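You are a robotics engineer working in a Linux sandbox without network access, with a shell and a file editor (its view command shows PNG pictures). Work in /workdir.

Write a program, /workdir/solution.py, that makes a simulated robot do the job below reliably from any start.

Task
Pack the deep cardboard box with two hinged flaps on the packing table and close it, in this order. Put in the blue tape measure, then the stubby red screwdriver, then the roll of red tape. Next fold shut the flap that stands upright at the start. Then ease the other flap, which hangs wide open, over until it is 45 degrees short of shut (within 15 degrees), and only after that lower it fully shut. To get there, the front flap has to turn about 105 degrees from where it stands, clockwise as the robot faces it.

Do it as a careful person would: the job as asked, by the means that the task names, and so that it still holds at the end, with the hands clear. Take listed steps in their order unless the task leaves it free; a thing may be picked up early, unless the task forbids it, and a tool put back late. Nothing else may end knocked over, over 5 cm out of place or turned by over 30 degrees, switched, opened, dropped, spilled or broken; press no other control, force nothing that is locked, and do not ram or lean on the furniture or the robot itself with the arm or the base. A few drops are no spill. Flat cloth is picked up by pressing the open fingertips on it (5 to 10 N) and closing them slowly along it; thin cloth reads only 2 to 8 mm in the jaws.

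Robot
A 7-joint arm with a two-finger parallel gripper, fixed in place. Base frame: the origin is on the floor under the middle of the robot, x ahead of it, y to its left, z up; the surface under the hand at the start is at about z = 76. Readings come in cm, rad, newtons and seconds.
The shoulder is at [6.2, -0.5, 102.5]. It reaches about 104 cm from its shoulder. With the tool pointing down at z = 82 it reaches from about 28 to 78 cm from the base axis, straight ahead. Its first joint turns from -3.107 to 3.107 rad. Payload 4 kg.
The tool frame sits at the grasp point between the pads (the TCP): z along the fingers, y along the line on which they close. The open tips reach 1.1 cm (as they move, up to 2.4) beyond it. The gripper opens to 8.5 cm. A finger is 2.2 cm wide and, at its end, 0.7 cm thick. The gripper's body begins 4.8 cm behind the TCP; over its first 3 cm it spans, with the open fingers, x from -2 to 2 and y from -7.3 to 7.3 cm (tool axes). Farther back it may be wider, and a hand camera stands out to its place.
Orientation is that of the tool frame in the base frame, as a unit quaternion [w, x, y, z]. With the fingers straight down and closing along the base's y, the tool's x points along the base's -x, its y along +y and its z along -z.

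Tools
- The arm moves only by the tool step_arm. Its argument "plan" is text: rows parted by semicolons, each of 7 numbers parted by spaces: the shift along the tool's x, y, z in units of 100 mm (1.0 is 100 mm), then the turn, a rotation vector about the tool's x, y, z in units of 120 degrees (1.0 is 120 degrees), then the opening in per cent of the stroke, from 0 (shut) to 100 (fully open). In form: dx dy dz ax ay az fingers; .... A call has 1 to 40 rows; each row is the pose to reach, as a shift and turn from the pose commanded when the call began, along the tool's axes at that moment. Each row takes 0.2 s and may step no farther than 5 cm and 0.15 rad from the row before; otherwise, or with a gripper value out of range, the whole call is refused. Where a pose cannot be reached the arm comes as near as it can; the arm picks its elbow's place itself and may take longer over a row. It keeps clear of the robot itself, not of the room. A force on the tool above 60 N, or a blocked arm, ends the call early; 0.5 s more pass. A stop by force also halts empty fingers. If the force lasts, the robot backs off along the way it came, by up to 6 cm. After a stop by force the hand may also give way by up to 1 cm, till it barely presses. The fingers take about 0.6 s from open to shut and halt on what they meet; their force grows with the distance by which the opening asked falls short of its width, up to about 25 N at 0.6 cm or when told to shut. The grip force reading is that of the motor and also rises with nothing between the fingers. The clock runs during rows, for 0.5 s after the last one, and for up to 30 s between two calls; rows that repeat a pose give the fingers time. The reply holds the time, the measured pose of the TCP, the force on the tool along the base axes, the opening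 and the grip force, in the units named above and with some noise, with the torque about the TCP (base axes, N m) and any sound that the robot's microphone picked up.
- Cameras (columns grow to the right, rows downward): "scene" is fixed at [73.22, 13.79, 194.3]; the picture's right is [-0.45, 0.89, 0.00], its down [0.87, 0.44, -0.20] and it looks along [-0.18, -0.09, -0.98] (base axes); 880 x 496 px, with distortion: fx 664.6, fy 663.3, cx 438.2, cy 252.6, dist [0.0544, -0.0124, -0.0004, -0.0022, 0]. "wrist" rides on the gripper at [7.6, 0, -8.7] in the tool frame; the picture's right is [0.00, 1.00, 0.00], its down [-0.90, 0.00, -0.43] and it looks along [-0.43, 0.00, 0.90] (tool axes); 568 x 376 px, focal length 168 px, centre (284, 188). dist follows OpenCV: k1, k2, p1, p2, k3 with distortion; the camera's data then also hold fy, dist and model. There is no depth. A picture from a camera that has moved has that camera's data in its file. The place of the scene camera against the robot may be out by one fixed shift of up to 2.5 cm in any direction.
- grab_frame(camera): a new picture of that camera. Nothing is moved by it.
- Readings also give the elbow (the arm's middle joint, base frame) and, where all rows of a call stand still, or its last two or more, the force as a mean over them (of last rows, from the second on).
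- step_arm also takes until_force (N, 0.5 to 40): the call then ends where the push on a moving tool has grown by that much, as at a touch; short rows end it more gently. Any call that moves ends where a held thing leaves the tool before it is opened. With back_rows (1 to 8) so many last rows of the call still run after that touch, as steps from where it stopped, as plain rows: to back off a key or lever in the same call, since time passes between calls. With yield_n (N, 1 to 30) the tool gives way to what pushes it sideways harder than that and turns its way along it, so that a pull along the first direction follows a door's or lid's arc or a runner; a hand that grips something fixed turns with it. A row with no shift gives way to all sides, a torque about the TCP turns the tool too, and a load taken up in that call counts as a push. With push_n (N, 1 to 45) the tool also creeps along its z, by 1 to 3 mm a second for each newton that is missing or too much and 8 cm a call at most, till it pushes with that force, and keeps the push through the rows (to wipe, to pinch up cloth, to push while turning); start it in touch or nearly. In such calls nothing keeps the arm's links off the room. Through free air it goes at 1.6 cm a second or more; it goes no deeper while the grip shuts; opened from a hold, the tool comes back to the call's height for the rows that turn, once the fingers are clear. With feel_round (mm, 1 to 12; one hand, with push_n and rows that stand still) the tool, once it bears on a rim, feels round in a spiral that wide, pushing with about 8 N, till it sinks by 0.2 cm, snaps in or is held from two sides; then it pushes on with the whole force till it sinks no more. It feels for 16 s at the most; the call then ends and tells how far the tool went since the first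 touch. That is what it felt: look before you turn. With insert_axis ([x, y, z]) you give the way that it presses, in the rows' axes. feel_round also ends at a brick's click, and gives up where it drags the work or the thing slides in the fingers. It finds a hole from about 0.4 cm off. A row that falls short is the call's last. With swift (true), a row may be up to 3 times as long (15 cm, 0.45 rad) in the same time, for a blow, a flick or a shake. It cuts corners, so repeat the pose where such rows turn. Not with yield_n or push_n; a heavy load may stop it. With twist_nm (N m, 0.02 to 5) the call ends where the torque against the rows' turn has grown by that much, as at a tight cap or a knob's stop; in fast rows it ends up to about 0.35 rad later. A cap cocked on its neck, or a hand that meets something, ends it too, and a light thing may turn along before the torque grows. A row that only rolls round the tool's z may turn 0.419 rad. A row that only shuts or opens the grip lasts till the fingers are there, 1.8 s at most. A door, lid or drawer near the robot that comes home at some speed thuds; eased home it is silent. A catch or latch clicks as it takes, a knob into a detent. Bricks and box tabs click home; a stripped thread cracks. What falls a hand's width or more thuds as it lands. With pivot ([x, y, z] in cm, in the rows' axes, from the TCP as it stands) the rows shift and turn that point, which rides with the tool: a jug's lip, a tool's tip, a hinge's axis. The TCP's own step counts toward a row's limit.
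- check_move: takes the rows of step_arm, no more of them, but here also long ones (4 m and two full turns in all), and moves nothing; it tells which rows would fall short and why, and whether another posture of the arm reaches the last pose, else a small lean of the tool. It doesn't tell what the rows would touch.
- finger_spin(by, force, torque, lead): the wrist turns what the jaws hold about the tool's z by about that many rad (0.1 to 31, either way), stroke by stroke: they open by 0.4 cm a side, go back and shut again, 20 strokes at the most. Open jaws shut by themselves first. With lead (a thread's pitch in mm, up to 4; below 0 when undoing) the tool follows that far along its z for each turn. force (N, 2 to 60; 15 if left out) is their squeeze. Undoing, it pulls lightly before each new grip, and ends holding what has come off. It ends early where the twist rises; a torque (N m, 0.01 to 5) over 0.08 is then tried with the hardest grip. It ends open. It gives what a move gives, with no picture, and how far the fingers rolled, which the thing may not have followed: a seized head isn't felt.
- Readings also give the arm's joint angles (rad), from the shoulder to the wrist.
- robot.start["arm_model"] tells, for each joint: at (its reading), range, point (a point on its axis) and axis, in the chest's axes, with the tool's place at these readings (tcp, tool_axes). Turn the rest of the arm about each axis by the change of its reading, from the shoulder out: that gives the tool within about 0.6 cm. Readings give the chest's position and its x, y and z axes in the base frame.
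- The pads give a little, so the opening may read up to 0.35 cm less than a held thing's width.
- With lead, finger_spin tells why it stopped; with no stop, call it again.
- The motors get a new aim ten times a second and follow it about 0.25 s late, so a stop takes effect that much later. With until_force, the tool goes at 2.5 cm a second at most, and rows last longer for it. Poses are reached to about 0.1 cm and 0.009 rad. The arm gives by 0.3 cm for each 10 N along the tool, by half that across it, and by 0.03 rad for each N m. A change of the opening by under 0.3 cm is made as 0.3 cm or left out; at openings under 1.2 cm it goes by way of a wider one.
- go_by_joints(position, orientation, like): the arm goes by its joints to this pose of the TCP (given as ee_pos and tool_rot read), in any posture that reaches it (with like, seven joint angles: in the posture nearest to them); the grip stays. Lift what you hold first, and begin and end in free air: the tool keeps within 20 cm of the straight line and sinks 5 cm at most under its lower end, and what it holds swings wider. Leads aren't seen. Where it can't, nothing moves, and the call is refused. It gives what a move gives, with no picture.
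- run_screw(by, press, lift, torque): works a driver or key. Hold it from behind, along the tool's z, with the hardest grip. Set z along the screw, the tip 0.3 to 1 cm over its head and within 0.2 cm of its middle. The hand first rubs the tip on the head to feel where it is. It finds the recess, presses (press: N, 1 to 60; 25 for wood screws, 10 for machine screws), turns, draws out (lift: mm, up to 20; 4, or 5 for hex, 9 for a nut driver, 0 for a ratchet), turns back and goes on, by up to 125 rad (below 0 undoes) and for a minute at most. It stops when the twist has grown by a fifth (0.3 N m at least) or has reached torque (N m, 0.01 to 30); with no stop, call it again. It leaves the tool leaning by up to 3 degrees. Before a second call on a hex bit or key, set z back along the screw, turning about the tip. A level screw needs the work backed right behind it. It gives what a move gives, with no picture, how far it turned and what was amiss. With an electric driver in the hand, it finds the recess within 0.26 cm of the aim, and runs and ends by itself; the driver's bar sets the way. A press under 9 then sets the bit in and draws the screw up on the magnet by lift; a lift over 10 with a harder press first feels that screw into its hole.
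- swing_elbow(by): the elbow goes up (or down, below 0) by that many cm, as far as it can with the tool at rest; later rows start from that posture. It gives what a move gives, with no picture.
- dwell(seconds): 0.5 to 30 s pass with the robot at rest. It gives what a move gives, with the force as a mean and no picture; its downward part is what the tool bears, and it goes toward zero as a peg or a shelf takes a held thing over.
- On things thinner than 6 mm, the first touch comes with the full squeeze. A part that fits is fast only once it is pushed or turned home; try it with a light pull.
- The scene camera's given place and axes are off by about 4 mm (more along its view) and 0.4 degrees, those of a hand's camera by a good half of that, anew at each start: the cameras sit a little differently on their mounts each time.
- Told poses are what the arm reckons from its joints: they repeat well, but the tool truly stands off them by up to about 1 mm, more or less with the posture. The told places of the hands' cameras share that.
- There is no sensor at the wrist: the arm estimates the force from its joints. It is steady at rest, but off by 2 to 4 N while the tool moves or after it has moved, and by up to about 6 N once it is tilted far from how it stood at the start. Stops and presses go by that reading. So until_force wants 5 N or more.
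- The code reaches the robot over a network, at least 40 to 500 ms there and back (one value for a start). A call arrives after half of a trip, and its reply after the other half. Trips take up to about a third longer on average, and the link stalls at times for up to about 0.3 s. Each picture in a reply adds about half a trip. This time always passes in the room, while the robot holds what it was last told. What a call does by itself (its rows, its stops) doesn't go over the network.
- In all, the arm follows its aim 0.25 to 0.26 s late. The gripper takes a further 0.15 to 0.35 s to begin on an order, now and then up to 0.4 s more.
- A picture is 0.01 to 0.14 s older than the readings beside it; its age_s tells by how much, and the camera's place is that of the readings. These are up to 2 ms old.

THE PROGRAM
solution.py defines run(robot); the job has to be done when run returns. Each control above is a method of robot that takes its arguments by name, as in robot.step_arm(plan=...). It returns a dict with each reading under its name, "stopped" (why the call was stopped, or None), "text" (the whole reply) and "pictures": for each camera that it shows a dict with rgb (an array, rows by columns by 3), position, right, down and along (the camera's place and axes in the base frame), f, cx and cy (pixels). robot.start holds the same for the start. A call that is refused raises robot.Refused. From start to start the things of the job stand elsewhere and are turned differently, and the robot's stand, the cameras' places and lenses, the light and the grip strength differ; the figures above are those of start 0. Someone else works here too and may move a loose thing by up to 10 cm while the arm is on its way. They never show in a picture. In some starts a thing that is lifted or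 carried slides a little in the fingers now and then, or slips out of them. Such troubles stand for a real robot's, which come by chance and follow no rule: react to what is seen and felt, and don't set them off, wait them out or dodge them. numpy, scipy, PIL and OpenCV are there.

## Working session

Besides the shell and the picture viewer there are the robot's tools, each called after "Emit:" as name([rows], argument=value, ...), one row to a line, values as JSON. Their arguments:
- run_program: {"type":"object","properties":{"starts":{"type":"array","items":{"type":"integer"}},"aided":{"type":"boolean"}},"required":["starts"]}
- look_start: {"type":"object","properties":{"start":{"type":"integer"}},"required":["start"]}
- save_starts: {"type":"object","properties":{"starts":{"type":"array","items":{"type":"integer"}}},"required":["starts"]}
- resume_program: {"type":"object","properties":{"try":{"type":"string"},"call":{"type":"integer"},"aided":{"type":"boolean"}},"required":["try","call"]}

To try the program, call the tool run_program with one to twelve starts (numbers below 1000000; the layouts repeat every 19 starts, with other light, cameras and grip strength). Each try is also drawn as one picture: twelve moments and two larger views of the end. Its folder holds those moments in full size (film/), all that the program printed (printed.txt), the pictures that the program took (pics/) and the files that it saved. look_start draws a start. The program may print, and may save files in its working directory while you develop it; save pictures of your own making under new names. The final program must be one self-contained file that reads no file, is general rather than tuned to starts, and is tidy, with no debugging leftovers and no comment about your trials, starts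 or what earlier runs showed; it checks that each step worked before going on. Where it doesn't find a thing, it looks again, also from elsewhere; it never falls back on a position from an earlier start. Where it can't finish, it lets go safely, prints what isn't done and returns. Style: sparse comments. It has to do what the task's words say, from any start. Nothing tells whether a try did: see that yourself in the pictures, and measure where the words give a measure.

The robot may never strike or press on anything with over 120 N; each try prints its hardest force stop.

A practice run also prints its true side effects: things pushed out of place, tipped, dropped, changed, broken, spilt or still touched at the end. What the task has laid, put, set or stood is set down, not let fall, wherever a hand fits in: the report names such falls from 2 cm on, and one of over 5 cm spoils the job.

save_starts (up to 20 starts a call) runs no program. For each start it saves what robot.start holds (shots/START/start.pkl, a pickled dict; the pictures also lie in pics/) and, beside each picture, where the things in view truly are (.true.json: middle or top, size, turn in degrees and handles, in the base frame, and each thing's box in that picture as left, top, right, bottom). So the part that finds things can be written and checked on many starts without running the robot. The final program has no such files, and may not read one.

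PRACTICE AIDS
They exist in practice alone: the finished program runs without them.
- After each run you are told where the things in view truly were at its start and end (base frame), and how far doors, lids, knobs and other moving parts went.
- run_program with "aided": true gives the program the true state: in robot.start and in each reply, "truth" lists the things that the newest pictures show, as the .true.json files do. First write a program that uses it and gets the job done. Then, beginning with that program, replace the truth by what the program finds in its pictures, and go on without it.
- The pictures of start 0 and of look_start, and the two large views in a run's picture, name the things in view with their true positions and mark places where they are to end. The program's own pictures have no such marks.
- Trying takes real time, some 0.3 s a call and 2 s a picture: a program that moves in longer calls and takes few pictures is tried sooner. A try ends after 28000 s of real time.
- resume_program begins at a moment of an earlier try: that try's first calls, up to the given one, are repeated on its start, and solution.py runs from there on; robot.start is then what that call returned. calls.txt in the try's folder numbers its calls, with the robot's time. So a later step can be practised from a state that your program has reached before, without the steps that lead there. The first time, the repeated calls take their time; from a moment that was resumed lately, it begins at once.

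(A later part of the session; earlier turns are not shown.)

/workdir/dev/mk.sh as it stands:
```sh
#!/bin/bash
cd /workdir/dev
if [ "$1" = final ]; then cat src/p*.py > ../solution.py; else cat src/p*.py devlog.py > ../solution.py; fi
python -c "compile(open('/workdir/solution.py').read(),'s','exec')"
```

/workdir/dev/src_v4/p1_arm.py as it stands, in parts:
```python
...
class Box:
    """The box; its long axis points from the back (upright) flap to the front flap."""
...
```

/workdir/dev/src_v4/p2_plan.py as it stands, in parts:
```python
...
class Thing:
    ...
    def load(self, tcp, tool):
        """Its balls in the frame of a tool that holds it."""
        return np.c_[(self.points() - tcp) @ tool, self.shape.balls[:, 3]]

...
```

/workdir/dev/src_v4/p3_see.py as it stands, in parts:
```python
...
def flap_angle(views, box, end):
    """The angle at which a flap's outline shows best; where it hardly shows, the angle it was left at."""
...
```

Emit:
run_program(starts=[100,101,102,103,104,105,106,107,108,109], aided=false)

```text
start 100: the program ran to its end; ended at 288 s after 130 calls; force stops 0; side effects: none; picture: runs/029_start100/film.png
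truly, at the start (base frame, cm): tape measure middle [78.7, 20.8, 79.3], turned 178.0 degrees; open cardboard box middle [70.0, -7.4, 89.5], turned 3.0 degrees; stubby screwdriver middle [47.8, 10.3, 77.6], turned 33.0 degrees; insulating tape middle [33.7, 4.8, 76.9], turned -143.0 degrees; back flap middle [69.0, 12.3, 112.6], turned to 90.0 degrees (shut 0.0, open 170.0); front flap middle [71.4, -35.6, 107.9], turned to 150.3 degrees (shut 0.0, open 170.0)
truly, at the end (base frame, cm): open cardboard box middle [70.0, -7.4, 89.5], turned 3.0 degrees; stubby screwdriver middle [70.7, -17.8, 78.0], turned -30.0 degrees; insulating tape middle [69.0, -7.2, 77.3], turned 162.0 degrees; back flap middle [69.5, 2.9, 103.1], turned to 0.1 degrees (shut 0.0, open 170.0); front flap middle [70.5, -17.5, 103.2], turned to 0.4 degrees (shut 0.0, open 170.0)
truly, parts that move: back flap turns from 0 (shut) to 170 (open) degrees: 90 at the start, 0.1 to 90 on the way, 0.1 at the end; front flap turns from 0 (shut) to 170 (open) degrees: 150.3 at the start, 0.4 to 150.8 on the way, 0.4 at the end
The box is packed and shut.

start 101: the program ran to its end; ended at 318 s after 141 calls; force stops 0; side effects: none; picture: runs/029_start101/film.png
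truly, at the start (base frame, cm): tape measure middle [71.6, 30.4, 79.3], turned 177.0 degrees; open cardboard box middle [54.8, -18.0, 89.5], turned 106.0 degrees; stubby screwdriver middle [40.0, 19.9, 77.6], turned -66.0 degrees; insulating tape middle [53.8, 35.4, 76.9], turned 64.0 degrees; back flap middle [35.8, -23.6, 112.6], turned to 90.0 degrees (shut 0.0, open 170.0); front flap middle [81.9, -10.1, 107.9], turned to 150.3 degrees (shut 0.0, open 170.0)
truly, at the end (base frame, cm): open cardboard box middle [54.8, -18.0, 89.5], turned 106.0 degrees; insulating tape middle [54.6, -17.5, 77.3], turned 14.0 degrees; back flap middle [44.9, -20.9, 103.2], turned to 0.1 degrees (shut 0.0, open 170.0); front flap middle [64.5, -15.2, 103.2], turned to 0.5 degrees (shut 0.0, open 170.0)
truly, parts that move: back flap turns from 0 (shut) to 170 (open) degrees: 90 at the start, 0.1 to 90 on the way, 0.1 at the end; front flap turns from 0 (shut) to 170 (open) degrees: 150.3 at the start, 0.5 to 150.8 on the way, 0.5 at the end
The box is packed and shut.

start 102: the program ran to its end; ended at 302 s after 128 calls; force stops 0; side effects: none; picture: runs/029_start102/film.png
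truly, at the start (base frame, cm): tape measure middle [64.9, -38.2, 79.3], turned -115.0 degrees; open cardboard box middle [36.6, -61.7, 89.5], turned -63.0 degrees; stubby screwdriver middle [60.7, -29.3, 77.6], turned 179.0 degrees; insulating tape middle [40.7, -23.5, 76.9], turned 33.0 degrees; back flap middle [54.3, -52.7, 112.6], turned to 90.0 degrees (shut 0.0, open 170.0); front flap middle [11.4, -74.4, 107.9], turned to 150.3 degrees (shut 0.0, open 170.0)
truly, at the end (base frame, cm): open cardboard box middle [36.6, -61.7, 89.5], turned -63.0 degrees; stubby screwdriver middle [25.1, -63.7, 78.0], turned 157.0 degrees; insulating tape middle [35.7, -60.6, 77.3], turned 46.0 degrees; back flap middle [45.8, -57.0, 103.1], turned to -0.0 degrees (shut 0.0, open 170.0); front flap middle [27.6, -66.2, 103.2], turned to 0.6 degrees (shut 0.0, open 170.0)
truly, parts that move: back flap turns from 0 (shut) to 170 (open) degrees: 90 at the start, -0 to 90 on the way, -0 at the end; front flap turns from 0 (shut) to 170 (open) degrees: 150.3 at the start, 0.6 to 150.7 on the way, 0.6 at the end
The box is packed and shut.

start 103: the program ran to its end; ended at 338 s after 146 calls; force stops 0; side effects: none; picture: runs/029_start103/film.png
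truly, at the start (base frame, cm): tape measure middle [49.5, 25.0, 79.3], turned 159.0 degrees; open cardboard box middle [84.1, 6.9, 89.5], turned -177.0 degrees; stubby screwdriver middle [45.5, 2.5, 77.6], turned -98.0 degrees; insulating tape middle [59.2, -10.8, 76.9], turned 104.0 degrees; back flap middle [85.2, -12.9, 112.6], turned to 90.0 degrees (shut 0.0, open 170.0); front flap middle [82.5, 35.0, 107.9], turned to 150.3 degrees (shut 0.0, open 170.0)
truly, at the end (base frame, cm): open cardboard box middle [84.1, 6.9, 89.5], turned -177.0 degrees; insulating tape middle [86.0, 5.9, 77.3], turned 166.0 degrees; back flap middle [84.7, -3.4, 103.2], turned to 0.2 degrees (shut 0.0, open 170.0); front flap middle [83.5, 17.0, 103.3], turned to 1.2 degrees (shut 0.0, open 170.0)
truly, parts that move: back flap turns from 0 (shut) to 170 (open) degrees: 90 at the start, 0.2 to 90 on the way, 0.2 at the end; front flap turns from 0 (shut) to 170 (open) degrees: 150.3 at the start, 1.2 to 150.7 on the way, 1.2 at the end
The box is packed and shut.

start 104: the program ran to its end; ended at 349 s after 134 calls; force stops 0; side effects: none; picture: runs/029_start104/film.png
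truly, at the start (base frame, cm): tape measure middle [47.7, 20.1, 79.3], turned -177.0 degrees; open cardboard box middle [81.6, -1.4, 89.5], turned 173.0 degrees; stubby screwdriver middle [47.6, 33.5, 77.6], turned -66.0 degrees; insulating tape middle [50.1, -11.2, 76.9], turned -24.0 degrees; back flap middle [79.1, -21.1, 112.6], turned to 90.0 degrees (shut 0.0, open 170.0); front flap middle [85.2, 26.6, 107.9], turned to 150.3 degrees (shut 0.0, open 170.0)
truly, at the end (base frame, cm): open cardboard box middle [81.6, -1.4, 89.5], turned 173.0 degrees; insulating tape middle [80.0, -2.1, 77.3], turned -55.0 degrees; back flap middle [80.3, -11.6, 103.1], turned to 0.1 degrees (shut 0.0, open 170.0); front flap middle [82.9, 8.6, 103.3], turned to 0.8 degrees (shut 0.0, open 170.0)
truly, parts that move: back flap turns from 0 (shut) to 170 (open) degrees: 90 at the start, 0.1 to 90 on the way, 0.1 at the end; front flap turns from 0 (shut) to 170 (open) degrees: 150.3 at the start, 0.8 to 150.8 on the way, 0.8 at the end
The box is packed and shut.

start 105: the program ran to its end; ended at 348 s after 132 calls; force stops 0; side effects: none; picture: runs/029_start105/film.png
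truly, at the start (base frame, cm): tape measure middle [68.2, 20.0, 79.3], turned 95.0 degrees; open cardboard box middle [49.8, -22.4, 89.5], turned 132.0 degrees; stubby screwdriver middle [59.9, 18.7, 77.6], turned -82.0 degrees; insulating tape middle [29.3, 25.6, 76.9], turned 179.0 degrees; back flap middle [35.2, -35.8, 112.6], turned to 90.0 degrees (shut 0.0, open 170.0); front flap middle [70.6, -3.4, 107.9], turned to 150.3 degrees (shut 0.0, open 170.0)
truly, at the end (base frame, cm): open cardboard box middle [49.8, -22.4, 89.5], turned 132.0 degrees; insulating tape middle [49.3, -21.9, 77.3], turned 139.0 degrees; back flap middle [42.2, -29.4, 103.1], turned to -0.0 degrees (shut 0.0, open 170.0); front flap middle [57.3, -15.6, 103.2], turned to 0.3 degrees (shut 0.0, open 170.0)
truly, parts that move: back flap turns from 0 (shut) to 170 (open) degrees: 90 at the start, -0 to 90 on the way, -0 at the end; front flap turns from 0 (shut) to 170 (open) degrees: 150.3 at the start, 0.3 to 150.7 on the way, 0.3 at the end
The box is packed and shut.

start 106: the program ran to its end; ended at 369 s after 138 calls; force stops 0; side effects: none; picture: runs/029_start106/film.png
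truly, at the start (base frame, cm): tape measure middle [49.6, 17.0, 79.3], turned 90.0 degrees; open cardboard box middle [84.6, -10.0, 89.5], turned 175.0 degrees; stubby screwdriver middle [40.4, 25.0, 77.6], turned 81.0 degrees; insulating tape middle [47.3, -12.3, 76.9], turned -17.0 degrees; back flap middle [82.7, -29.7, 112.6], turned to 90.0 degrees (shut 0.0, open 170.0); front flap middle [87.3, 18.1, 107.9], turned to 150.3 degrees (shut 0.0, open 170.0)
truly, at the end (base frame, cm): open cardboard box middle [84.6, -10.0, 89.5], turned 175.0 degrees; insulating tape middle [86.8, -10.0, 77.3], turned 70.0 degrees; back flap middle [83.6, -20.3, 103.2], turned to 0.1 degrees (shut 0.0, open 170.0); front flap middle [85.6, 0.1, 103.2], turned to 0.5 degrees (shut 0.0, open 170.0)
truly, parts that move: back flap turns from 0 (shut) to 170 (open) degrees: 90 at the start, 0.1 to 90 on the way, 0.1 at the end; front flap turns from 0 (shut) to 170 (open) degrees: 150.3 at the start, 0.5 to 150.9 on the way, 0.5 at the end
The box is packed and shut.

start 107: the program ran to its end; ended at 296 s after 124 calls; force stops 0; side effects: none; picture: runs/029_start107/film.png
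truly, at the start (base frame, cm): tape measure middle [30.1, 40.2, 79.3], turned 53.0 degrees; open cardboard box middle [75.7, 6.5, 89.5], turned -176.0 degrees; stubby screwdriver middle [40.4, 24.8, 77.6], turned 112.0 degrees; insulating tape middle [55.9, 12.5, 76.9], turned 149.0 degrees; back flap middle [77.2, -13.3, 112.6], turned to 90.0 degrees (shut 0.0, open 170.0); front flap middle [73.5, 34.6, 107.9], turned to 150.3 degrees (shut 0.0, open 170.0)
truly, at the end (base frame, cm): open cardboard box middle [75.7, 6.5, 89.5], turned -176.0 degrees; insulating tape middle [74.3, 6.4, 77.3], turned -108.0 degrees; back flap middle [76.5, -3.8, 103.1], turned to -0.0 degrees (shut 0.0, open 170.0); front flap middle [74.9, 16.6, 103.2], turned to 0.4 degrees (shut 0.0, open 170.0)
truly, parts that move: back flap turns from 0 (shut) to 170 (open) degrees: 90 at the start, 0 to 90 on the way, -0 at the end; front flap turns from 0 (shut) to 170 (open) degrees: 150.3 at the start, 0.4 to 150.7 on the way, 0.4 at the end
The box is packed and shut.

start 108: the program ran to its end; ended at 299 s after 133 calls; force stops 0; side effects: none; picture: runs/029_start108/film.png
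truly, at the start (base frame, cm): tape measure middle [45.4, 66.0, 79.3], turned -157.0 degrees; open cardboard box middle [58.6, 22.9, 89.5], turned -90.0 degrees; stubby screwdriver middle [42.1, 52.7, 77.6], turned -104.0 degrees; insulating tape middle [33.3, 44.8, 76.9], turned 44.0 degrees; back flap middle [78.4, 23.0, 112.6], turned to 90.0 degrees (shut 0.0, open 170.0); front flap middle [30.4, 22.6, 107.9], turned to 150.3 degrees (shut 0.0, open 170.0)
truly, at the end (base frame, cm): open cardboard box middle [58.6, 22.9, 89.5], turned -90.0 degrees; back flap middle [68.9, 22.9, 103.2], turned to 0.2 degrees (shut 0.0, open 170.0); front flap middle [48.5, 22.8, 103.1], turned to 0.1 degrees (shut 0.0, open 170.0)
truly, parts that move: back flap turns from 0 (shut) to 170 (open) degrees: 90 at the start, 0.2 to 90 on the way, 0.2 at the end; front flap turns from 0 (shut) to 170 (open) degrees: 150.3 at the start, 0.1 to 150.8 on the way, 0.1 at the end
The box is packed and shut.

start 109: the program ran to its end; ended at 329 s after 130 calls; force stops 0; side effects: none; picture: runs/029_start109/film.png
truly, at the start (base frame, cm): tape measure middle [38.0, 69.3, 79.3], turned -2.0 degrees; open cardboard box middle [50.8, 36.2, 89.5], turned -31.0 degrees; stubby screwdriver middle [25.6, 56.7, 77.6], turned -82.0 degrees; insulating tape middle [8.0, 60.4, 76.9], turned -91.0 degrees; back flap middle [60.9, 53.2, 112.6], turned to 90.0 degrees (shut 0.0, open 170.0); front flap middle [36.3, 12.0, 107.9], turned to 150.3 degrees (shut 0.0, open 170.0)
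truly, at the end (base frame, cm): open cardboard box middle [50.8, 36.2, 89.5], turned -31.0 degrees; insulating tape middle [49.0, 36.7, 77.3], turned 126.0 degrees; back flap middle [56.1, 45.1, 103.2], turned to 0.1 degrees (shut 0.0, open 170.0); front flap middle [45.6, 27.5, 103.2], turned to 0.5 degrees (shut 0.0, open 170.0)
truly, parts that move: back flap turns from 0 (shut) to 170 (open) degrees: 90 at the start, 0.1 to 90 on the way, 0.1 at the end; front flap turns from 0 (shut) to 170 (open) degrees: 150.3 at the start, 0.5 to 150.8 on the way, 0.5 at the end
The box is packed and shut.
```

```bash
cd /workdir/runs; ls 029_start100 029_start100/pics 029_start100/film; head -30 029_start100/calls.txt | cut -c1-200; for r in 029_*; do echo $r $(cat $r/printed.txt | tr '\n' ' '); done
```

```text
029_start100:
calls.txt
film
film.png
pics
printed.txt
solution.py

029_start100/film:
00_0s.png
01_12s.png
02_39s.png
03_66s.png
04_82s.png
05_103s.png
06_137s.png
07_153s.png
08_185s.png
09_223s.png
10_269s.png
11_288s.png

029_start100/pics:
000_scene.json
000_scene.png
000_wrist.json
000_wrist.png
001_scene.json
001_scene.png
005_wrist.json
005_wrist.png
006_scene.json
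006_scene.png
007_scene.json
007_scene.png
015_wrist.json
015_wrist.png
018_wrist.json
018_wrist.png
020_wrist.json
020_wrist.png
022_wrist.json
022_wrist.png
031_wrist.json
031_wrist.png
041_wrist.json
041_wrist.png
043_scene.json
043_scene.png
052_wrist.json
052_wrist.png
055_wrist.json
055_wrist.png
057_wrist.json
057_wrist.png
059_wrist.json
059_wrist.png
067_wrist.json
067_wrist.png
076_wrist.json
076_wrist.png
079_scene.json
079_scene.png
086_wrist.json
086_wrist.png
088_wrist.json
088_wrist.png
091_wrist.json
091_wrist.png
093_wrist.json
093_wrist.png
099_wrist.json
099_wrist.png
108_wrist.json
108_wrist.png
120_wrist.json
120_wrist.png
122_wrist.json
122_wrist.png
123_scene.json
123_scene.png
142_wrist.json
142_wrist.png
146_wrist.json
146_wrist.png
147_scene.json
147_scene.png
154_wrist.json
154_wrist.png
156_wrist.json
156_wrist.png
157_scene.json
157_scene.png
1 0.1 s grab_frame
2 6.2 s go_by_joints
3 10.3 s go_by_joints
4 10.4 s grab_frame
5 12.5 s grab_frame
6 19.3 s grab_frame
7 22.6 s step_arm
8 25.4 s go_by_joints
9 27.4 s go_by_joints
10 30.2 s go_by_joints
11 31.7 s go_by_joints
12 31.8 s grab_frame
13 38.6 s step_arm
14 38.7 s grab_frame
15 40.4 s step_arm
16 41.0 s grab_frame
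17 43.5 s step_arm
18 43.6 s grab_frame
19 45.6 s go_by_joints
20 48.4 s go_by_joints
21 51.2 s go_by_joints
22 52.9 s go_by_joints
23 54.6 s go_by_joints
24 54.6 s grab_frame
25 66.5 s step_arm
26 71.2 s step_arm
27 72.0 s step_arm
28 73.9 s step_arm
29 75.5 s step_arm
30 77.9 s step_arm
029_start100 The box is packed and shut.
029_start101 The box is packed and shut.
029_start102 The box is packed and shut.
029_start103 The box is packed and shut.
029_start104 The box is packed and shut.
029_start105 The box is packed and shut.
029_start106 The box is packed and shut.
029_start107 The box is packed and shut.
029_start108 The box is packed and shut.
029_start109 The box is packed and shut.
```

View /workdir/runs/029_start108/film.png

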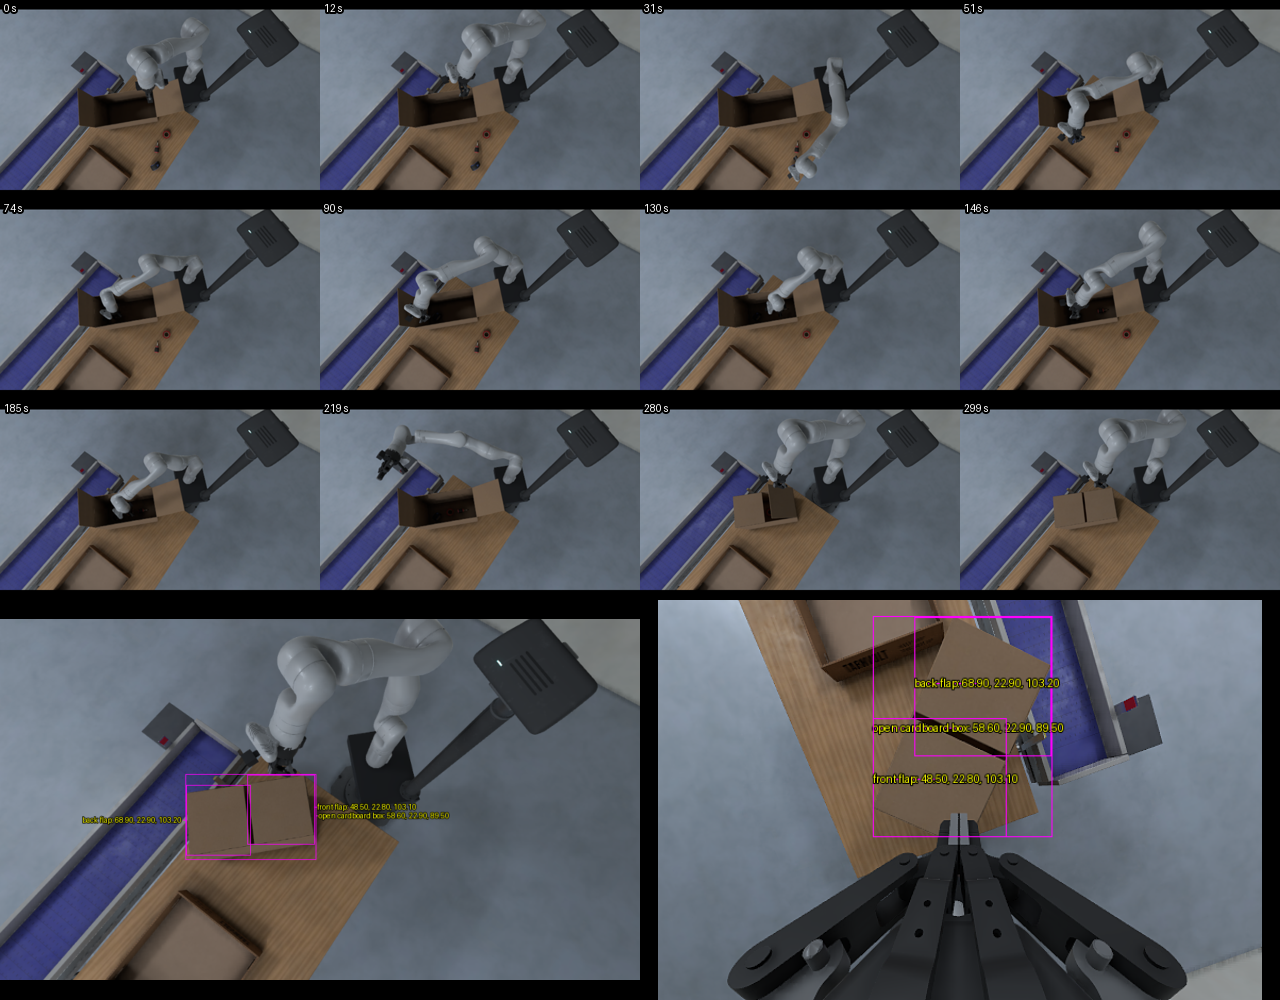

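```bash
mkdir -p /workdir/dev/sheets; cd /workdir/dev; cat > sheet.py <<'E'
import sys,os,glob,json,cv2,numpy as np
def tile(p,w=320,h=212,gain=True):
    im=cv2.imread(p); 
    im=np.uint8(255*(im/255.)**0.6)
    im=cv2.resize(im,(w,h),interpolation=cv2.INTER_AREA)
    cv2.putText(im,p.split('/')[-3][4:]+' '+os.path.basename(p)[:3],(3,14),0,0.45,(0,255,255),1)
    return im
for run in sorted(glob.glob('/workdir/runs/'+sys.argv[1]+'*')):
    ps=sorted(glob.glob(run+'/pics/*.png'))
    print(os.path.basename(run),len(ps),' '.join(os.path.basename(p)[:3]+os.path.basename(p)[4] for p in ps))
E
python sheet.py 029; cat /workdir/runs/029_start100/pics/108_wrist.json
```

```text
029_start100 35 000s 000w 001s 005w 006s 007s 015w 018w 020w 022w 031w 041w 043s 052w 055w 057w 059w 067w 076w 079s 086w 088w 091w 093w 099w 108w 120w 122w 123s 142w 146w 147s 154w 156w 157s
029_start101 40 000s 000w 001s 005w 006s 007s 012w 015w 017w 020w 027w 037w 039s 046w 049w 051w 054w 056s 059w 062w 064w 066w 072w 083w 086s 092w 095w 097w 100w 105w 114w 127w 129w 130s 149w 154w 155s 162w 165w 166s
029_start102 35 000s 000w 001s 005w 006s 007s 015w 018w 020w 023w 030w 040w 042s 050w 053w 055w 057w 064w 073w 076s 086w 089w 091w 093w 099w 108w 120w 124w 125s 141w 145w 146s 153w 155w 156s
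029_start103 39 000s 000w 001s 005w 006s 007s 013w 016w 018w 021w 028w 033w 047w 049s 057w 060w 062w 064w 071w 078w 093w 096s 097w 101s 105w 108w 110w 112w 119w 124w 136w 138w 139s 158w 163w 164s 170w 173w 174s
029_start104 39 000s 000w 001s 007w 008s 009s 010w 012s 013w 017s 022w 025w 027w 030w 036w 046w 048s 057w 060w 062w 064w 071w 080w 083s 091w 094w 096w 098w 104w 113w 125w 129w 130s 147w 153w 154s 160w 163w 164s
029_start105 35 000s 000w 001s 008w 009s 010s 020w 023w 025w 028w 037w 047w 049s 056w 059w 061w 064w 069w 078w 080s 087w 089w 092w 094w 100w 109w 122w 124w 125s 142w 147w 148s 156w 159w 160s
029_start106 38 000s 000w 001s 007w 008s 009s 015w 019w 021w 024w 032w 037w 051w 053s 062w 065w 067w 069w 077w 086w 089s 090w 095s 099w 102w 104w 106w 113w 122w 134w 136w 137s 155w 158w 159s 165w 168w 169s
029_start107 37 000s 000w 001s 005w 006s 007s 012w 015w 017w 020w 026w 036w 038s 047w 050w 052w 055w 061w 070w 073s 074w 077s 082w 084w 087w 089w 095w 104w 116w 118w 119s 135w 139w 140s 147w 149w 150s
029_start108 36 000s 000w 001s 006w 007s 008s 018w 021w 023w 026w 033w 036w 048w 050s 057w 060w 062w 064w 070w 079w 082s 089w 091w 093w 096w 101w 110w 132w 135w 136s 147w 149w 150s 157w 159w 160s
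029_start109 35 000s 000w 001s 004w 005s 006s 015w 018w 020w 023w 029w 039w 041s 048w 051w 053w 056w 061w 070w 073s 080w 082w 085w 087w 093w 100w 121w 124w 125s 142w 147w 148s 155w 157w 158s
{"position": [75.33, -14.44, 98.58], "right": [-0.709, -0.7039, -0.0433], "down": [-0.6666, 0.6488, 0.3672], "along": [-0.2305, 0.2892, -0.9292], "f": 167.7, "cx": 284.0, "cy": 188.0, "age_s": 0.027}
```

```bash
cd /workdir/dev; cat > sheet2.py <<'E'
# per run: the last look into the open box, the top view after the first fold, the 45-degree stop (wrist, scene)
import sys,os,glob,json,cv2,numpy as np
def tile(p,crop=None,w=384,h=254):
    im=cv2.imread(p)
    g=np.clip(np.log(0.45)/np.log(max(np.median(im[60:260,120:450])/255.,0.03)),0.4,1)
    im=np.uint8(255*(im/255.)**g)
    if crop: im=im[crop[1]:crop[3],crop[0]:crop[2]]
    im=cv2.resize(im,(w,h),interpolation=cv2.INTER_AREA)
    cv2.putText(im,p.split('/')[-3][4:]+' '+os.path.basename(p)[:3],(3,14),0,0.5,(0,255,255),1)
    return im
runs=sorted(glob.glob('/workdir/runs/'+sys.argv[1]+'*'))
rows=[]
for run in runs:
    ps=sorted(glob.glob(run+'/pics/*.png'))
    rows.append([tile(ps[-10],(70,0,500,285)),tile(ps[-9]),tile(ps[-6]),tile(ps[-4],(70,0,810,490))])
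for k in range(0,len(rows),5):
    cv2.imwrite(f'sheets/{sys.argv[1]}_{k//5}.png',np.vstack([np.hstack(r) for r in rows[k:k+5]]))
E
python sheet2.py 029; ls sheets
```

```text
029_0.png
029_1.png
```

View /workdir/dev/sheets/029_0.png

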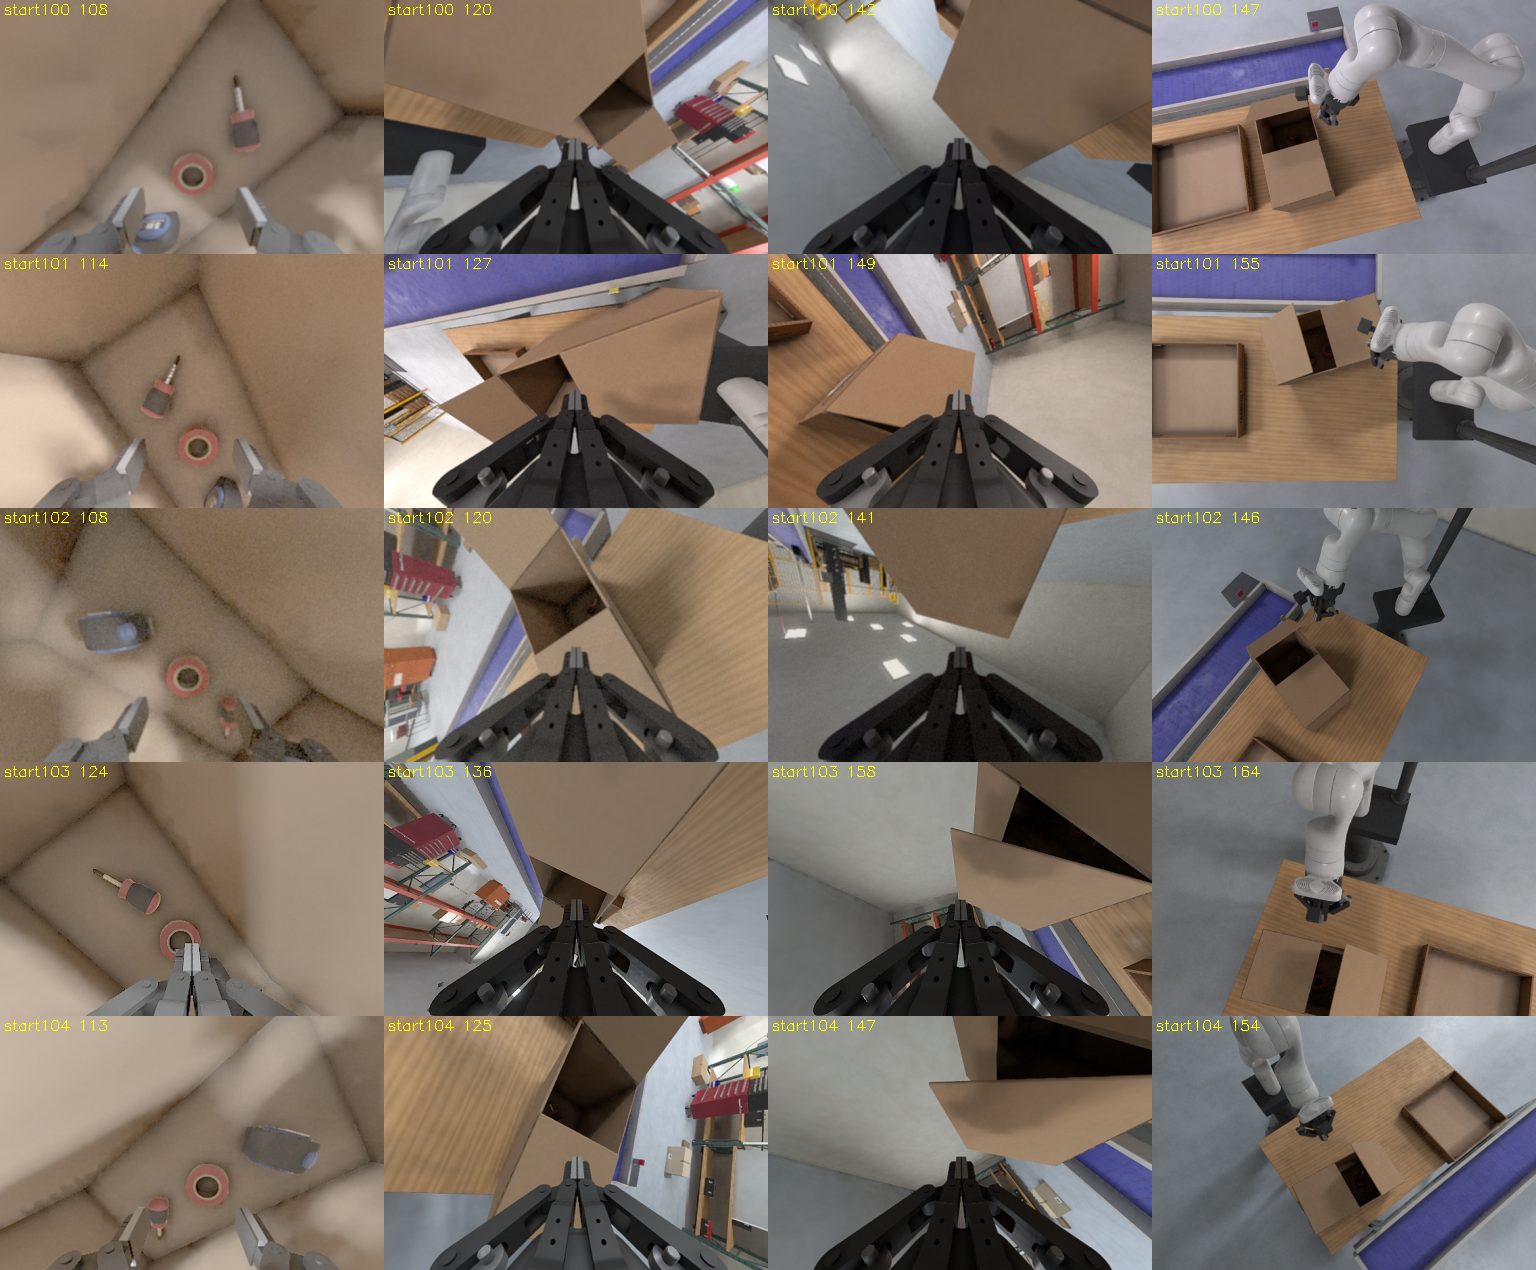

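View /workdir/dev/sheets/029_1.png

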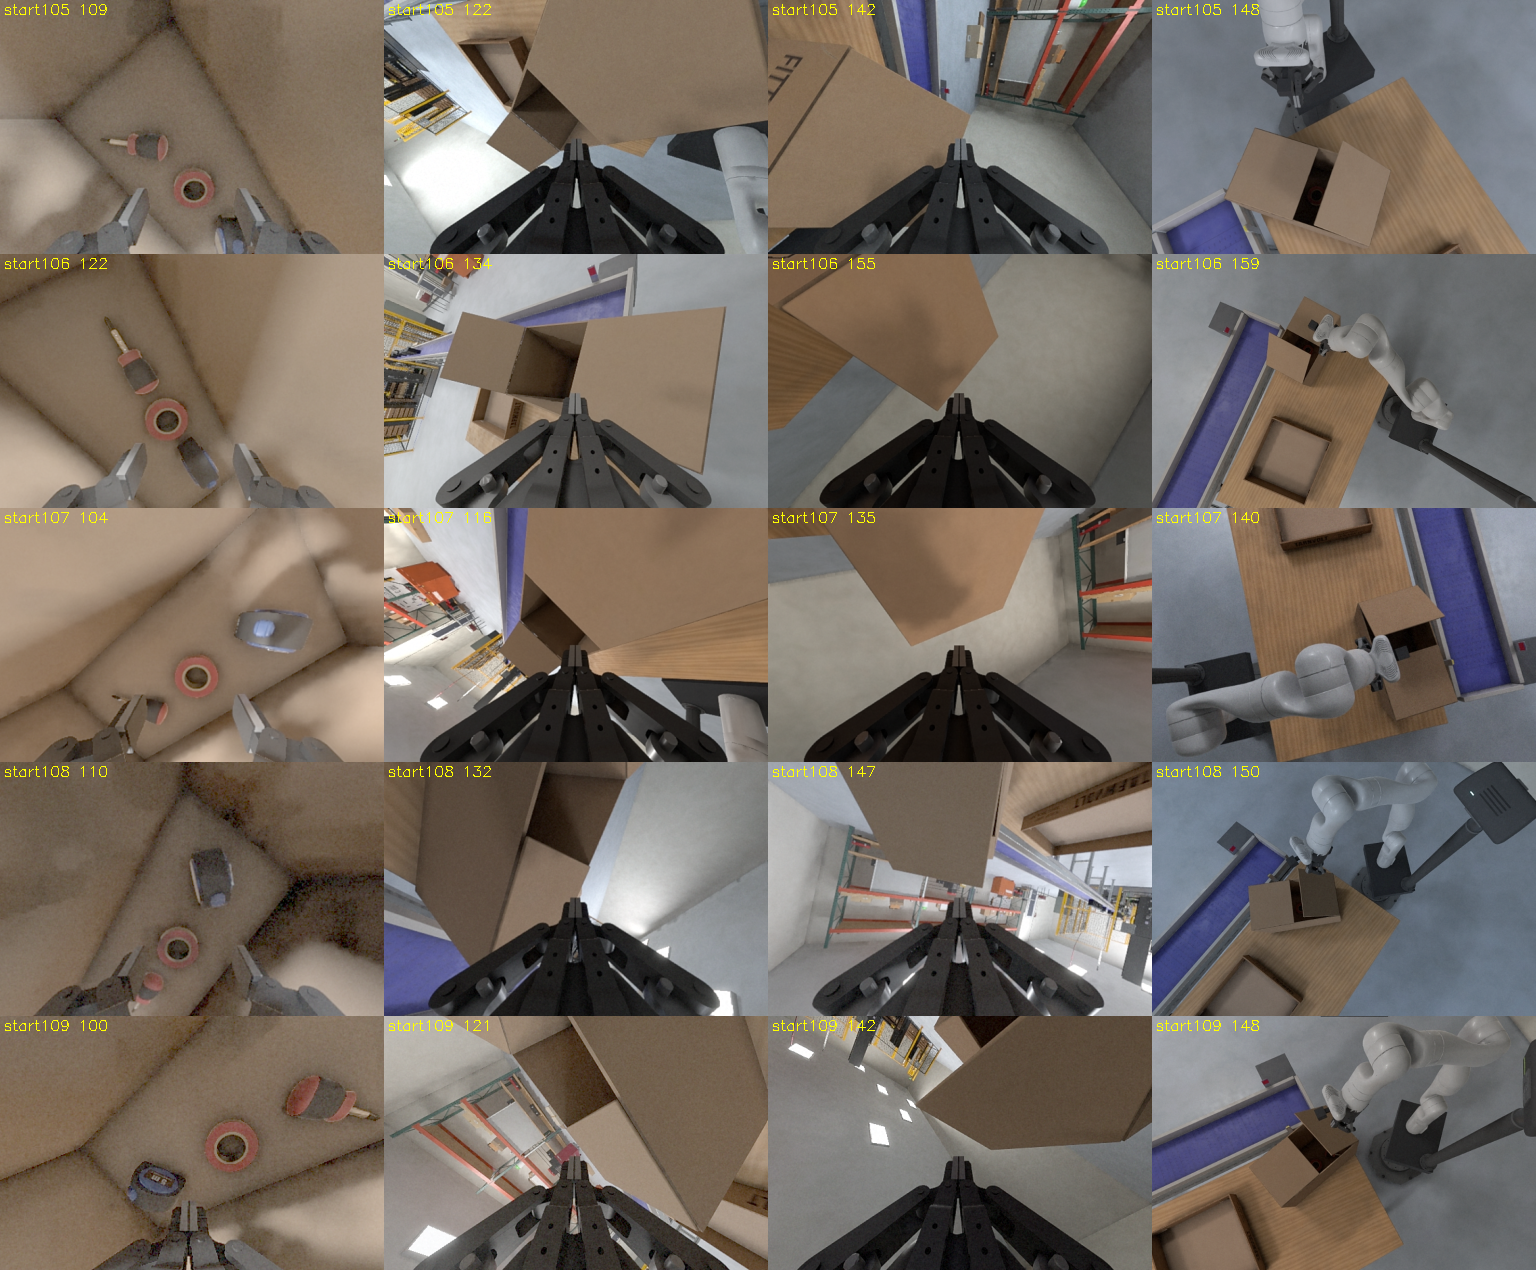

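```bash
cd /workdir/dev; cat > sheet3.py <<'E'
import sys,os,glob,json,cv2,numpy as np
def tile(p,w=384,h=254):
    im=cv2.imread(p)
    g=np.clip(np.log(0.45)/np.log(max(np.median(im[60:260,120:450])/255.,0.03)),0.4,1)
    im=np.uint8(255*(im/255.)**g)
    im=cv2.resize(im,(w,h),interpolation=cv2.INTER_AREA)
    cv2.putText(im,p.split('/')[-3][4:]+' '+os.path.basename(p)[:3],(3,14),0,0.5,(0,255,255),1)
    return im
ts=[]
for spec in sys.argv[2:]:
    run,ns=spec.split(':')
    for n in ns.split(','): ts.append(tile(glob.glob(f'/workdir/runs/{run}/pics/{int(n):03d}_*.png')[0]))
while len(ts)%4: ts.append(0*ts[0])
cv2.imwrite('sheets/'+sys.argv[1]+'.png',np.vstack([np.hstack(ts[k:k+4]) for k in range(0,len(ts),4)]))
E
python sheet3.py a 029_start101:46,49,51,54,59,62,64,66 029_start103:47,93,119,124 029_start109:85,87,93,100
for s in 103 109; do echo $s; grep -n "" /workdir/runs/029_start$s/calls.txt | sed -n '70,112p' | cut -d: -f2 | tr '\n' ';'; echo; done
cat > flapchk.py <<'E'
# flap angle at the intermediate stop, from saved pictures and the reported true box pose
import sys,glob,json,cv2,numpy as np,pickle,os
sys.path.insert(0,'/workdir'); import solution as S
class V(S.View):
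    def __init__(s,p):
        d=json.load(open(p[:-4]+'.json')); d['rgb']=cv2.imread(p)[...,::-1]
        class A:
            radius=np.array([0.1])
            def posture(s,q): return 0
            def balls(s,p): return np.array([[0,0,-500.]])
        super().__init__(d,A(),0)
T=eval(open(sys.argv[2]).read())
for run in sorted(glob.glob('/workdir/runs/'+sys.argv[1]+'*')):
    n=int(run.split('start')[1]); b,f=np.array(T[n][0]),np.array(T[n][1])
    box=S.Box(*((b+f)/2),np.arctan2(*(f-b)[::-1]),0.0,np.radians(170))
    ps=sorted(glob.glob(run+'/pics/*.png'))
    print(n,'%.0f'%np.degrees(S.flap_angle([V(p) for p in ps[-6:-3]],box,S.FRONT)))
E
cat > T029.txt <<'E'
{100:((69.5,2.9),(70.5,-17.5)),101:((44.9,-20.9),(64.5,-15.2)),102:((45.8,-57.0),(27.6,-66.2)),103:((84.7,-3.4),(83.5,17.0)),104:((80.3,-11.6),(82.9,8.6)),105:((42.2,-29.4),(57.3,-15.6)),106:((83.6,-20.3),(85.6,0.1)),107:((76.5,-3.8),(74.9,16.6)),108:((68.9,22.9),(48.5,22.8)),109:((56.1,45.1),(45.6,27.5))}
E
OMP_NUM_THREADS=1 PYTHONDONTWRITEBYTECODE=1 python flapchk.py 029 T029.txt
```

```text
103
70 176.8 s grab_frame;71 177.2 s grab_frame;72 179.5 s go_by_joints;73 181.5 s go_by_joints;74 183.5 s go_by_joints;75 183.7 s grab_frame;76 185.9 s step_arm;77 187.7 s go_by_joints;78 189.4 s go_by_joints;79 189.6 s grab_frame;80 195.6 s step_arm;81 195.8 s grab_frame;82 197.7 s step_arm;83 198.4 s grab_frame;84 200.9 s step_arm;85 201.0 s grab_frame;86 202.4 s go_by_joints;87 204.8 s go_by_joints;88 207.9 s go_by_joints;89 209.7 s go_by_joints;90 210.8 s go_by_joints;91 210.9 s grab_frame;92 223.2 s step_arm;93 226.5 s step_arm;94 228.5 s step_arm;95 228.7 s grab_frame;96 232.8 s step_arm;97 234.1 s step_arm;98 237.9 s go_by_joints;99 240.9 s go_by_joints;100 243.4 s go_by_joints;101 244.7 s go_by_joints;102 252.2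 s step_arm;103 256.4 s step_arm;104 258.3 s step_arm;105 258.5 s grab_frame;106 262.9 s go_by_joints;107 263.0 s grab_frame;108 265.1 s grab_frame;109 266.6 s step_arm;110 270.3 s go_by_joints;111 272.0 s go_by_joints;112 275.3 s go_by_joints;
109
70 158.2 s go_by_joints;71 160.7 s go_by_joints;72 162.9 s go_by_joints;73 165.6 s go_by_joints;74 165.7 s grab_frame;75 179.1 s step_arm;76 180.8 s step_arm;77 181.7 s step_arm;78 186.0 s step_arm;79 188.4 s step_arm;80 188.6 s grab_frame;81 192.5 s step_arm;82 193.7 s step_arm;83 199.4 s go_by_joints;84 204.7 s go_by_joints;85 210.5 s go_by_joints;86 225.4 s go_by_joints;87 231.1 s go_by_joints;88 234.6 s go_by_joints;89 237.8 s go_by_joints;90 246.4 s step_arm;91 247.7 s step_arm;92 252.3 s step_arm;93 254.2 s step_arm;94 254.4 s grab_frame;95 258.7 s go_by_joints;96 262.9 s go_by_joints;97 263.0 s grab_frame;98 265.2 s grab_frame;99 266.7 s step_arm;100 272.0 s go_by_joints;101 273.9 s go_by_joints;102 276.2 s go_by_joints;103 278.5 s go_by_joints;104 280.0 s go_by_joints;105 281.2 s go_by_joints;106 282.4 s go_by_joints;107 291.0 s step_arm;108 291.8 s step_arm;109 296.1 s step_arm;110 297.7 s step_arm;111 297.8 s grab_frame;112 300.2 s go_by_joints;
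100 45
101 48
102 46
103 48
104 47
105 46
106 47
107 47
108 43
109 46
```

View /workdir/dev/sheets/a.png

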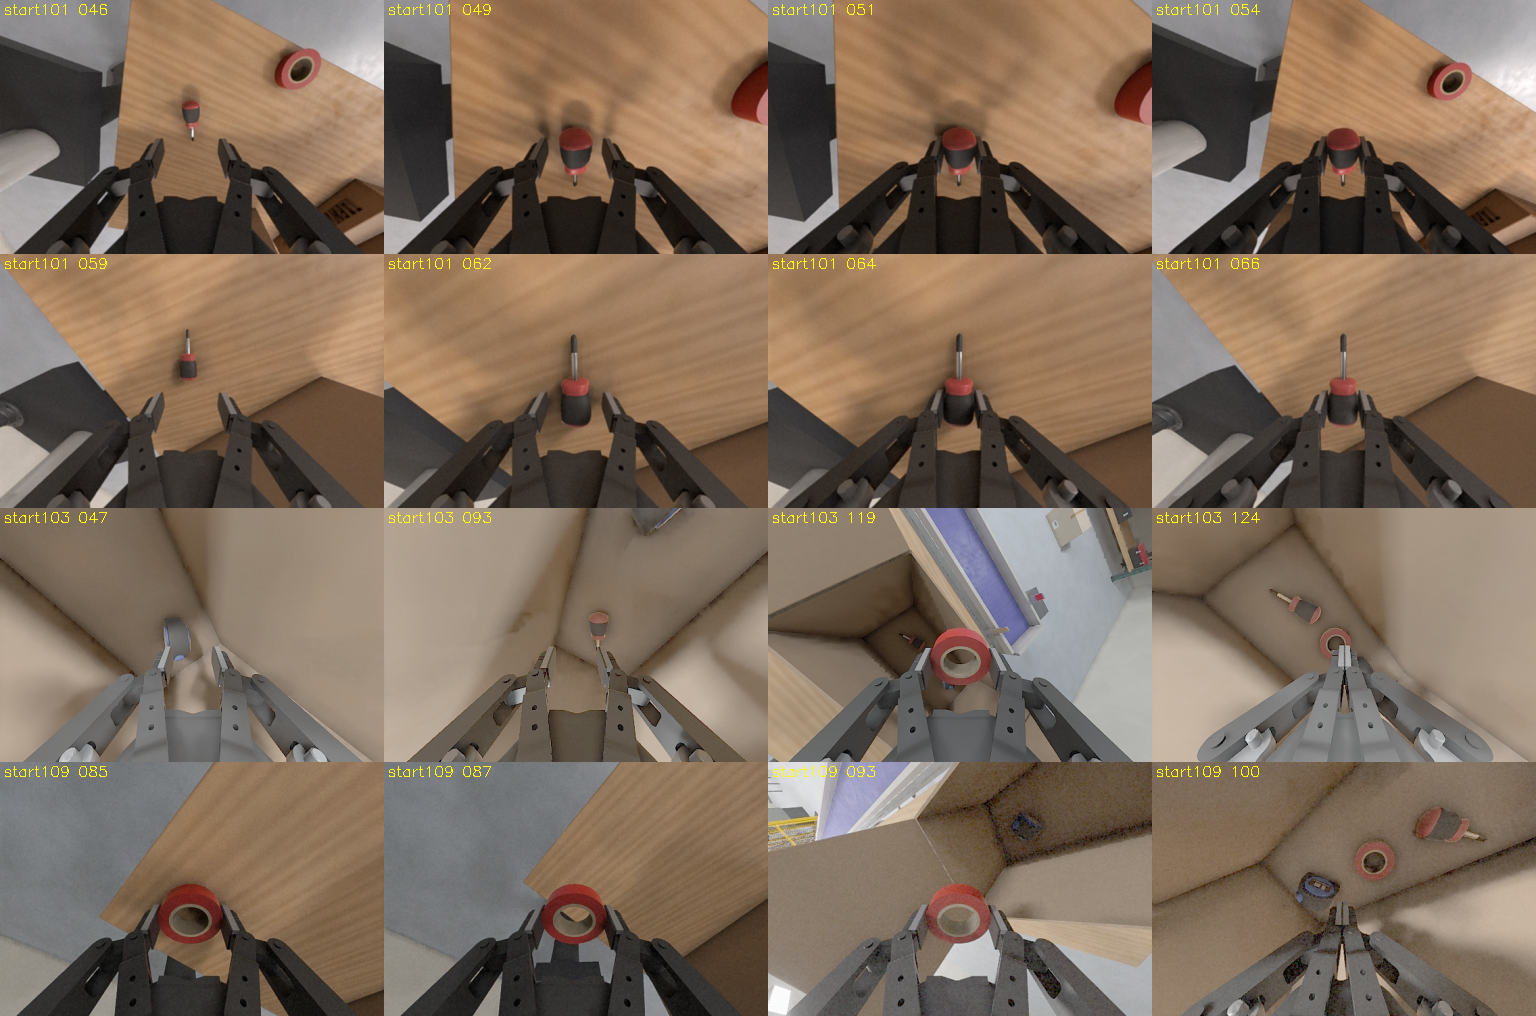

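```bash
cd /workdir/dev; ./mk.sh
```

```text
(no output)
```

Emit:
run_program(starts=[103,109], aided=true)

```text
start 103: the program ran to its end; ended at 994 s after 630 calls; force stops 0; side effects: none; picture: runs/030_start103/film.png
truly, at the start (base frame, cm): tape measure middle [49.5, 25.0, 79.3], turned 159.0 degrees; open cardboard box middle [84.1, 6.9, 89.5], turned -177.0 degrees; stubby screwdriver middle [45.5, 2.5, 77.6], turned -98.0 degrees; insulating tape middle [59.2, -10.8, 76.9], turned 104.0 degrees; back flap middle [85.2, -12.9, 112.6], turned to 90.0 degrees (shut 0.0, open 170.0); front flap middle [82.5, 35.0, 107.9], turned to 150.3 degrees (shut 0.0, open 170.0)
truly, at the end (base frame, cm): tape measure middle [86.3, -2.8, 79.7], turned -124.0 degrees; open cardboard box middle [84.1, 6.9, 89.5], turned -177.0 degrees; stubby screwdriver middle [75.3, 3.5, 77.8], turned -104.0 degrees; insulating tape middle [59.2, -10.8, 76.9], turned 104.0 degrees; back flap middle [85.2, -12.9, 112.6], turned to 90.0 degrees (shut 0.0, open 170.0); front flap middle [82.5, 35.1, 107.9], turned to 150.5 degrees (shut 0.0, open 170.0)
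truly, parts that move: back flap turns from 0 (shut) to 170 (open) degrees: 90 at the start, 90 to 90 on the way, 90 at the end; front flap turns from 0 (shut) to 170 (open) degrees: 150.3 at the start, 150.3 to 150.5 on the way, 150.5 at the end
Stopped: the screwdriver could not be put in the box. Not done: put in the screwdriver, put in the roll of tape, shut the upright flap, ease the other flap to 45 degrees, shut the other flap.
calls 630 cpu 97 stops 1 approaches 2 pushes 0

start 109: the program ran to its end; ended at 293 s after 125 calls; force stops 0; side effects: none; picture: runs/030_start109/film.png
truly, at the start (base frame, cm): tape measure middle [38.0, 69.3, 79.3], turned -2.0 degrees; open cardboard box middle [50.8, 36.2, 89.5], turned -31.0 degrees; stubby screwdriver middle [25.6, 56.7, 77.6], turned -82.0 degrees; insulating tape middle [8.0, 60.4, 76.9], turned -91.0 degrees; back flap middle [60.9, 53.2, 112.6], turned to 90.0 degrees (shut 0.0, open 170.0); front flap middle [36.3, 12.0, 107.9], turned to 150.3 degrees (shut 0.0, open 170.0)
truly, at the end (base frame, cm): open cardboard box middle [50.8, 36.2, 89.5], turned -31.0 degrees; insulating tape middle [49.3, 36.6, 77.3], turned -163.0 degrees; back flap middle [56.1, 45.1, 103.1], turned to -0.0 degrees (shut 0.0, open 170.0); front flap middle [45.6, 27.5, 103.2], turned to 0.2 degrees (shut 0.0, open 170.0)
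truly, parts that move: back flap turns from 0 (shut) to 170 (open) degrees: 90 at the start, -0 to 90 on the way, -0 at the end; front flap turns from 0 (shut) to 170 (open) degrees: 150.3 at the start, 0.2 to 150.8 on the way, 0.2 at the end
The box is packed and shut.
calls 125 cpu 31 stops 0 approaches 3 pushes 3
```

```bash
cd /workdir/dev; ./mk.sh final; md5sum ../solution.py; for s in 103 109; do echo == $s; awk '/put_in:tape/{p=1} /> fold/{p=0} p' ../runs/030_start$s/dev.txt | grep -v "go_b" | cut -c1-260; done
```

```text
81ebf622afb5d94b333e4d5657a438c4  ../solution.py
== 103
== 109
> put_in:tape
  #74 picture wrist put_in:tape
refit_box 0.52 err [ 0.16 -0.22] -0.2deg
> set_down
  #75 step15 t172.8 [49.11, 36.51, 83.74] F[-1.8, -0.1, -1.6] w6.15 g41 
  #76 step6 t177.4 [49.11, 36.7, 78.59] F[-2.4, 0.3, 1.3] w6.15 g41 STOP[stopped in row 20: the force on the tool changed by as much as was asked; the commanded pose now lies on the row's line, as far along as the tool got] stopped in row 20: the force on the 
  #77 step t178.2 [49.2, 36.54, 79.32] F[-2.9, 0.5, -1.1] w6.15 g41 
  #78 step6 t180.1 [49.22, 36.58, 78.55] F[-1.3, -0.4, 0.8] w6.15 g40 STOP[stopped in row 6: the force on the tool changed by as much as was asked; the commanded pose now lies on the row's line, as far along as the tool got] stopped in row 6: the force on the 
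  #79 step t181.6 [49.22, 36.59, 78.55] F[-1.5, -0.4, 0.9] w7.35 g0 
  #80 step t184.0 [51.52, 39.91, 89.38] F[-2.3, -1.3, -0.8] w7.35 g0 
  #81 picture wrist put_in:tape
spot_in_box roll of tape s0 m0.76 err 0.61 0deg true [49.3, 36.6, 77.3] tilt 0
  #82 step t188.0 [56.02, 46.99, 111.04] F[-4.3, -0.1, -2.3] w7.35 g0 
put_in True
```

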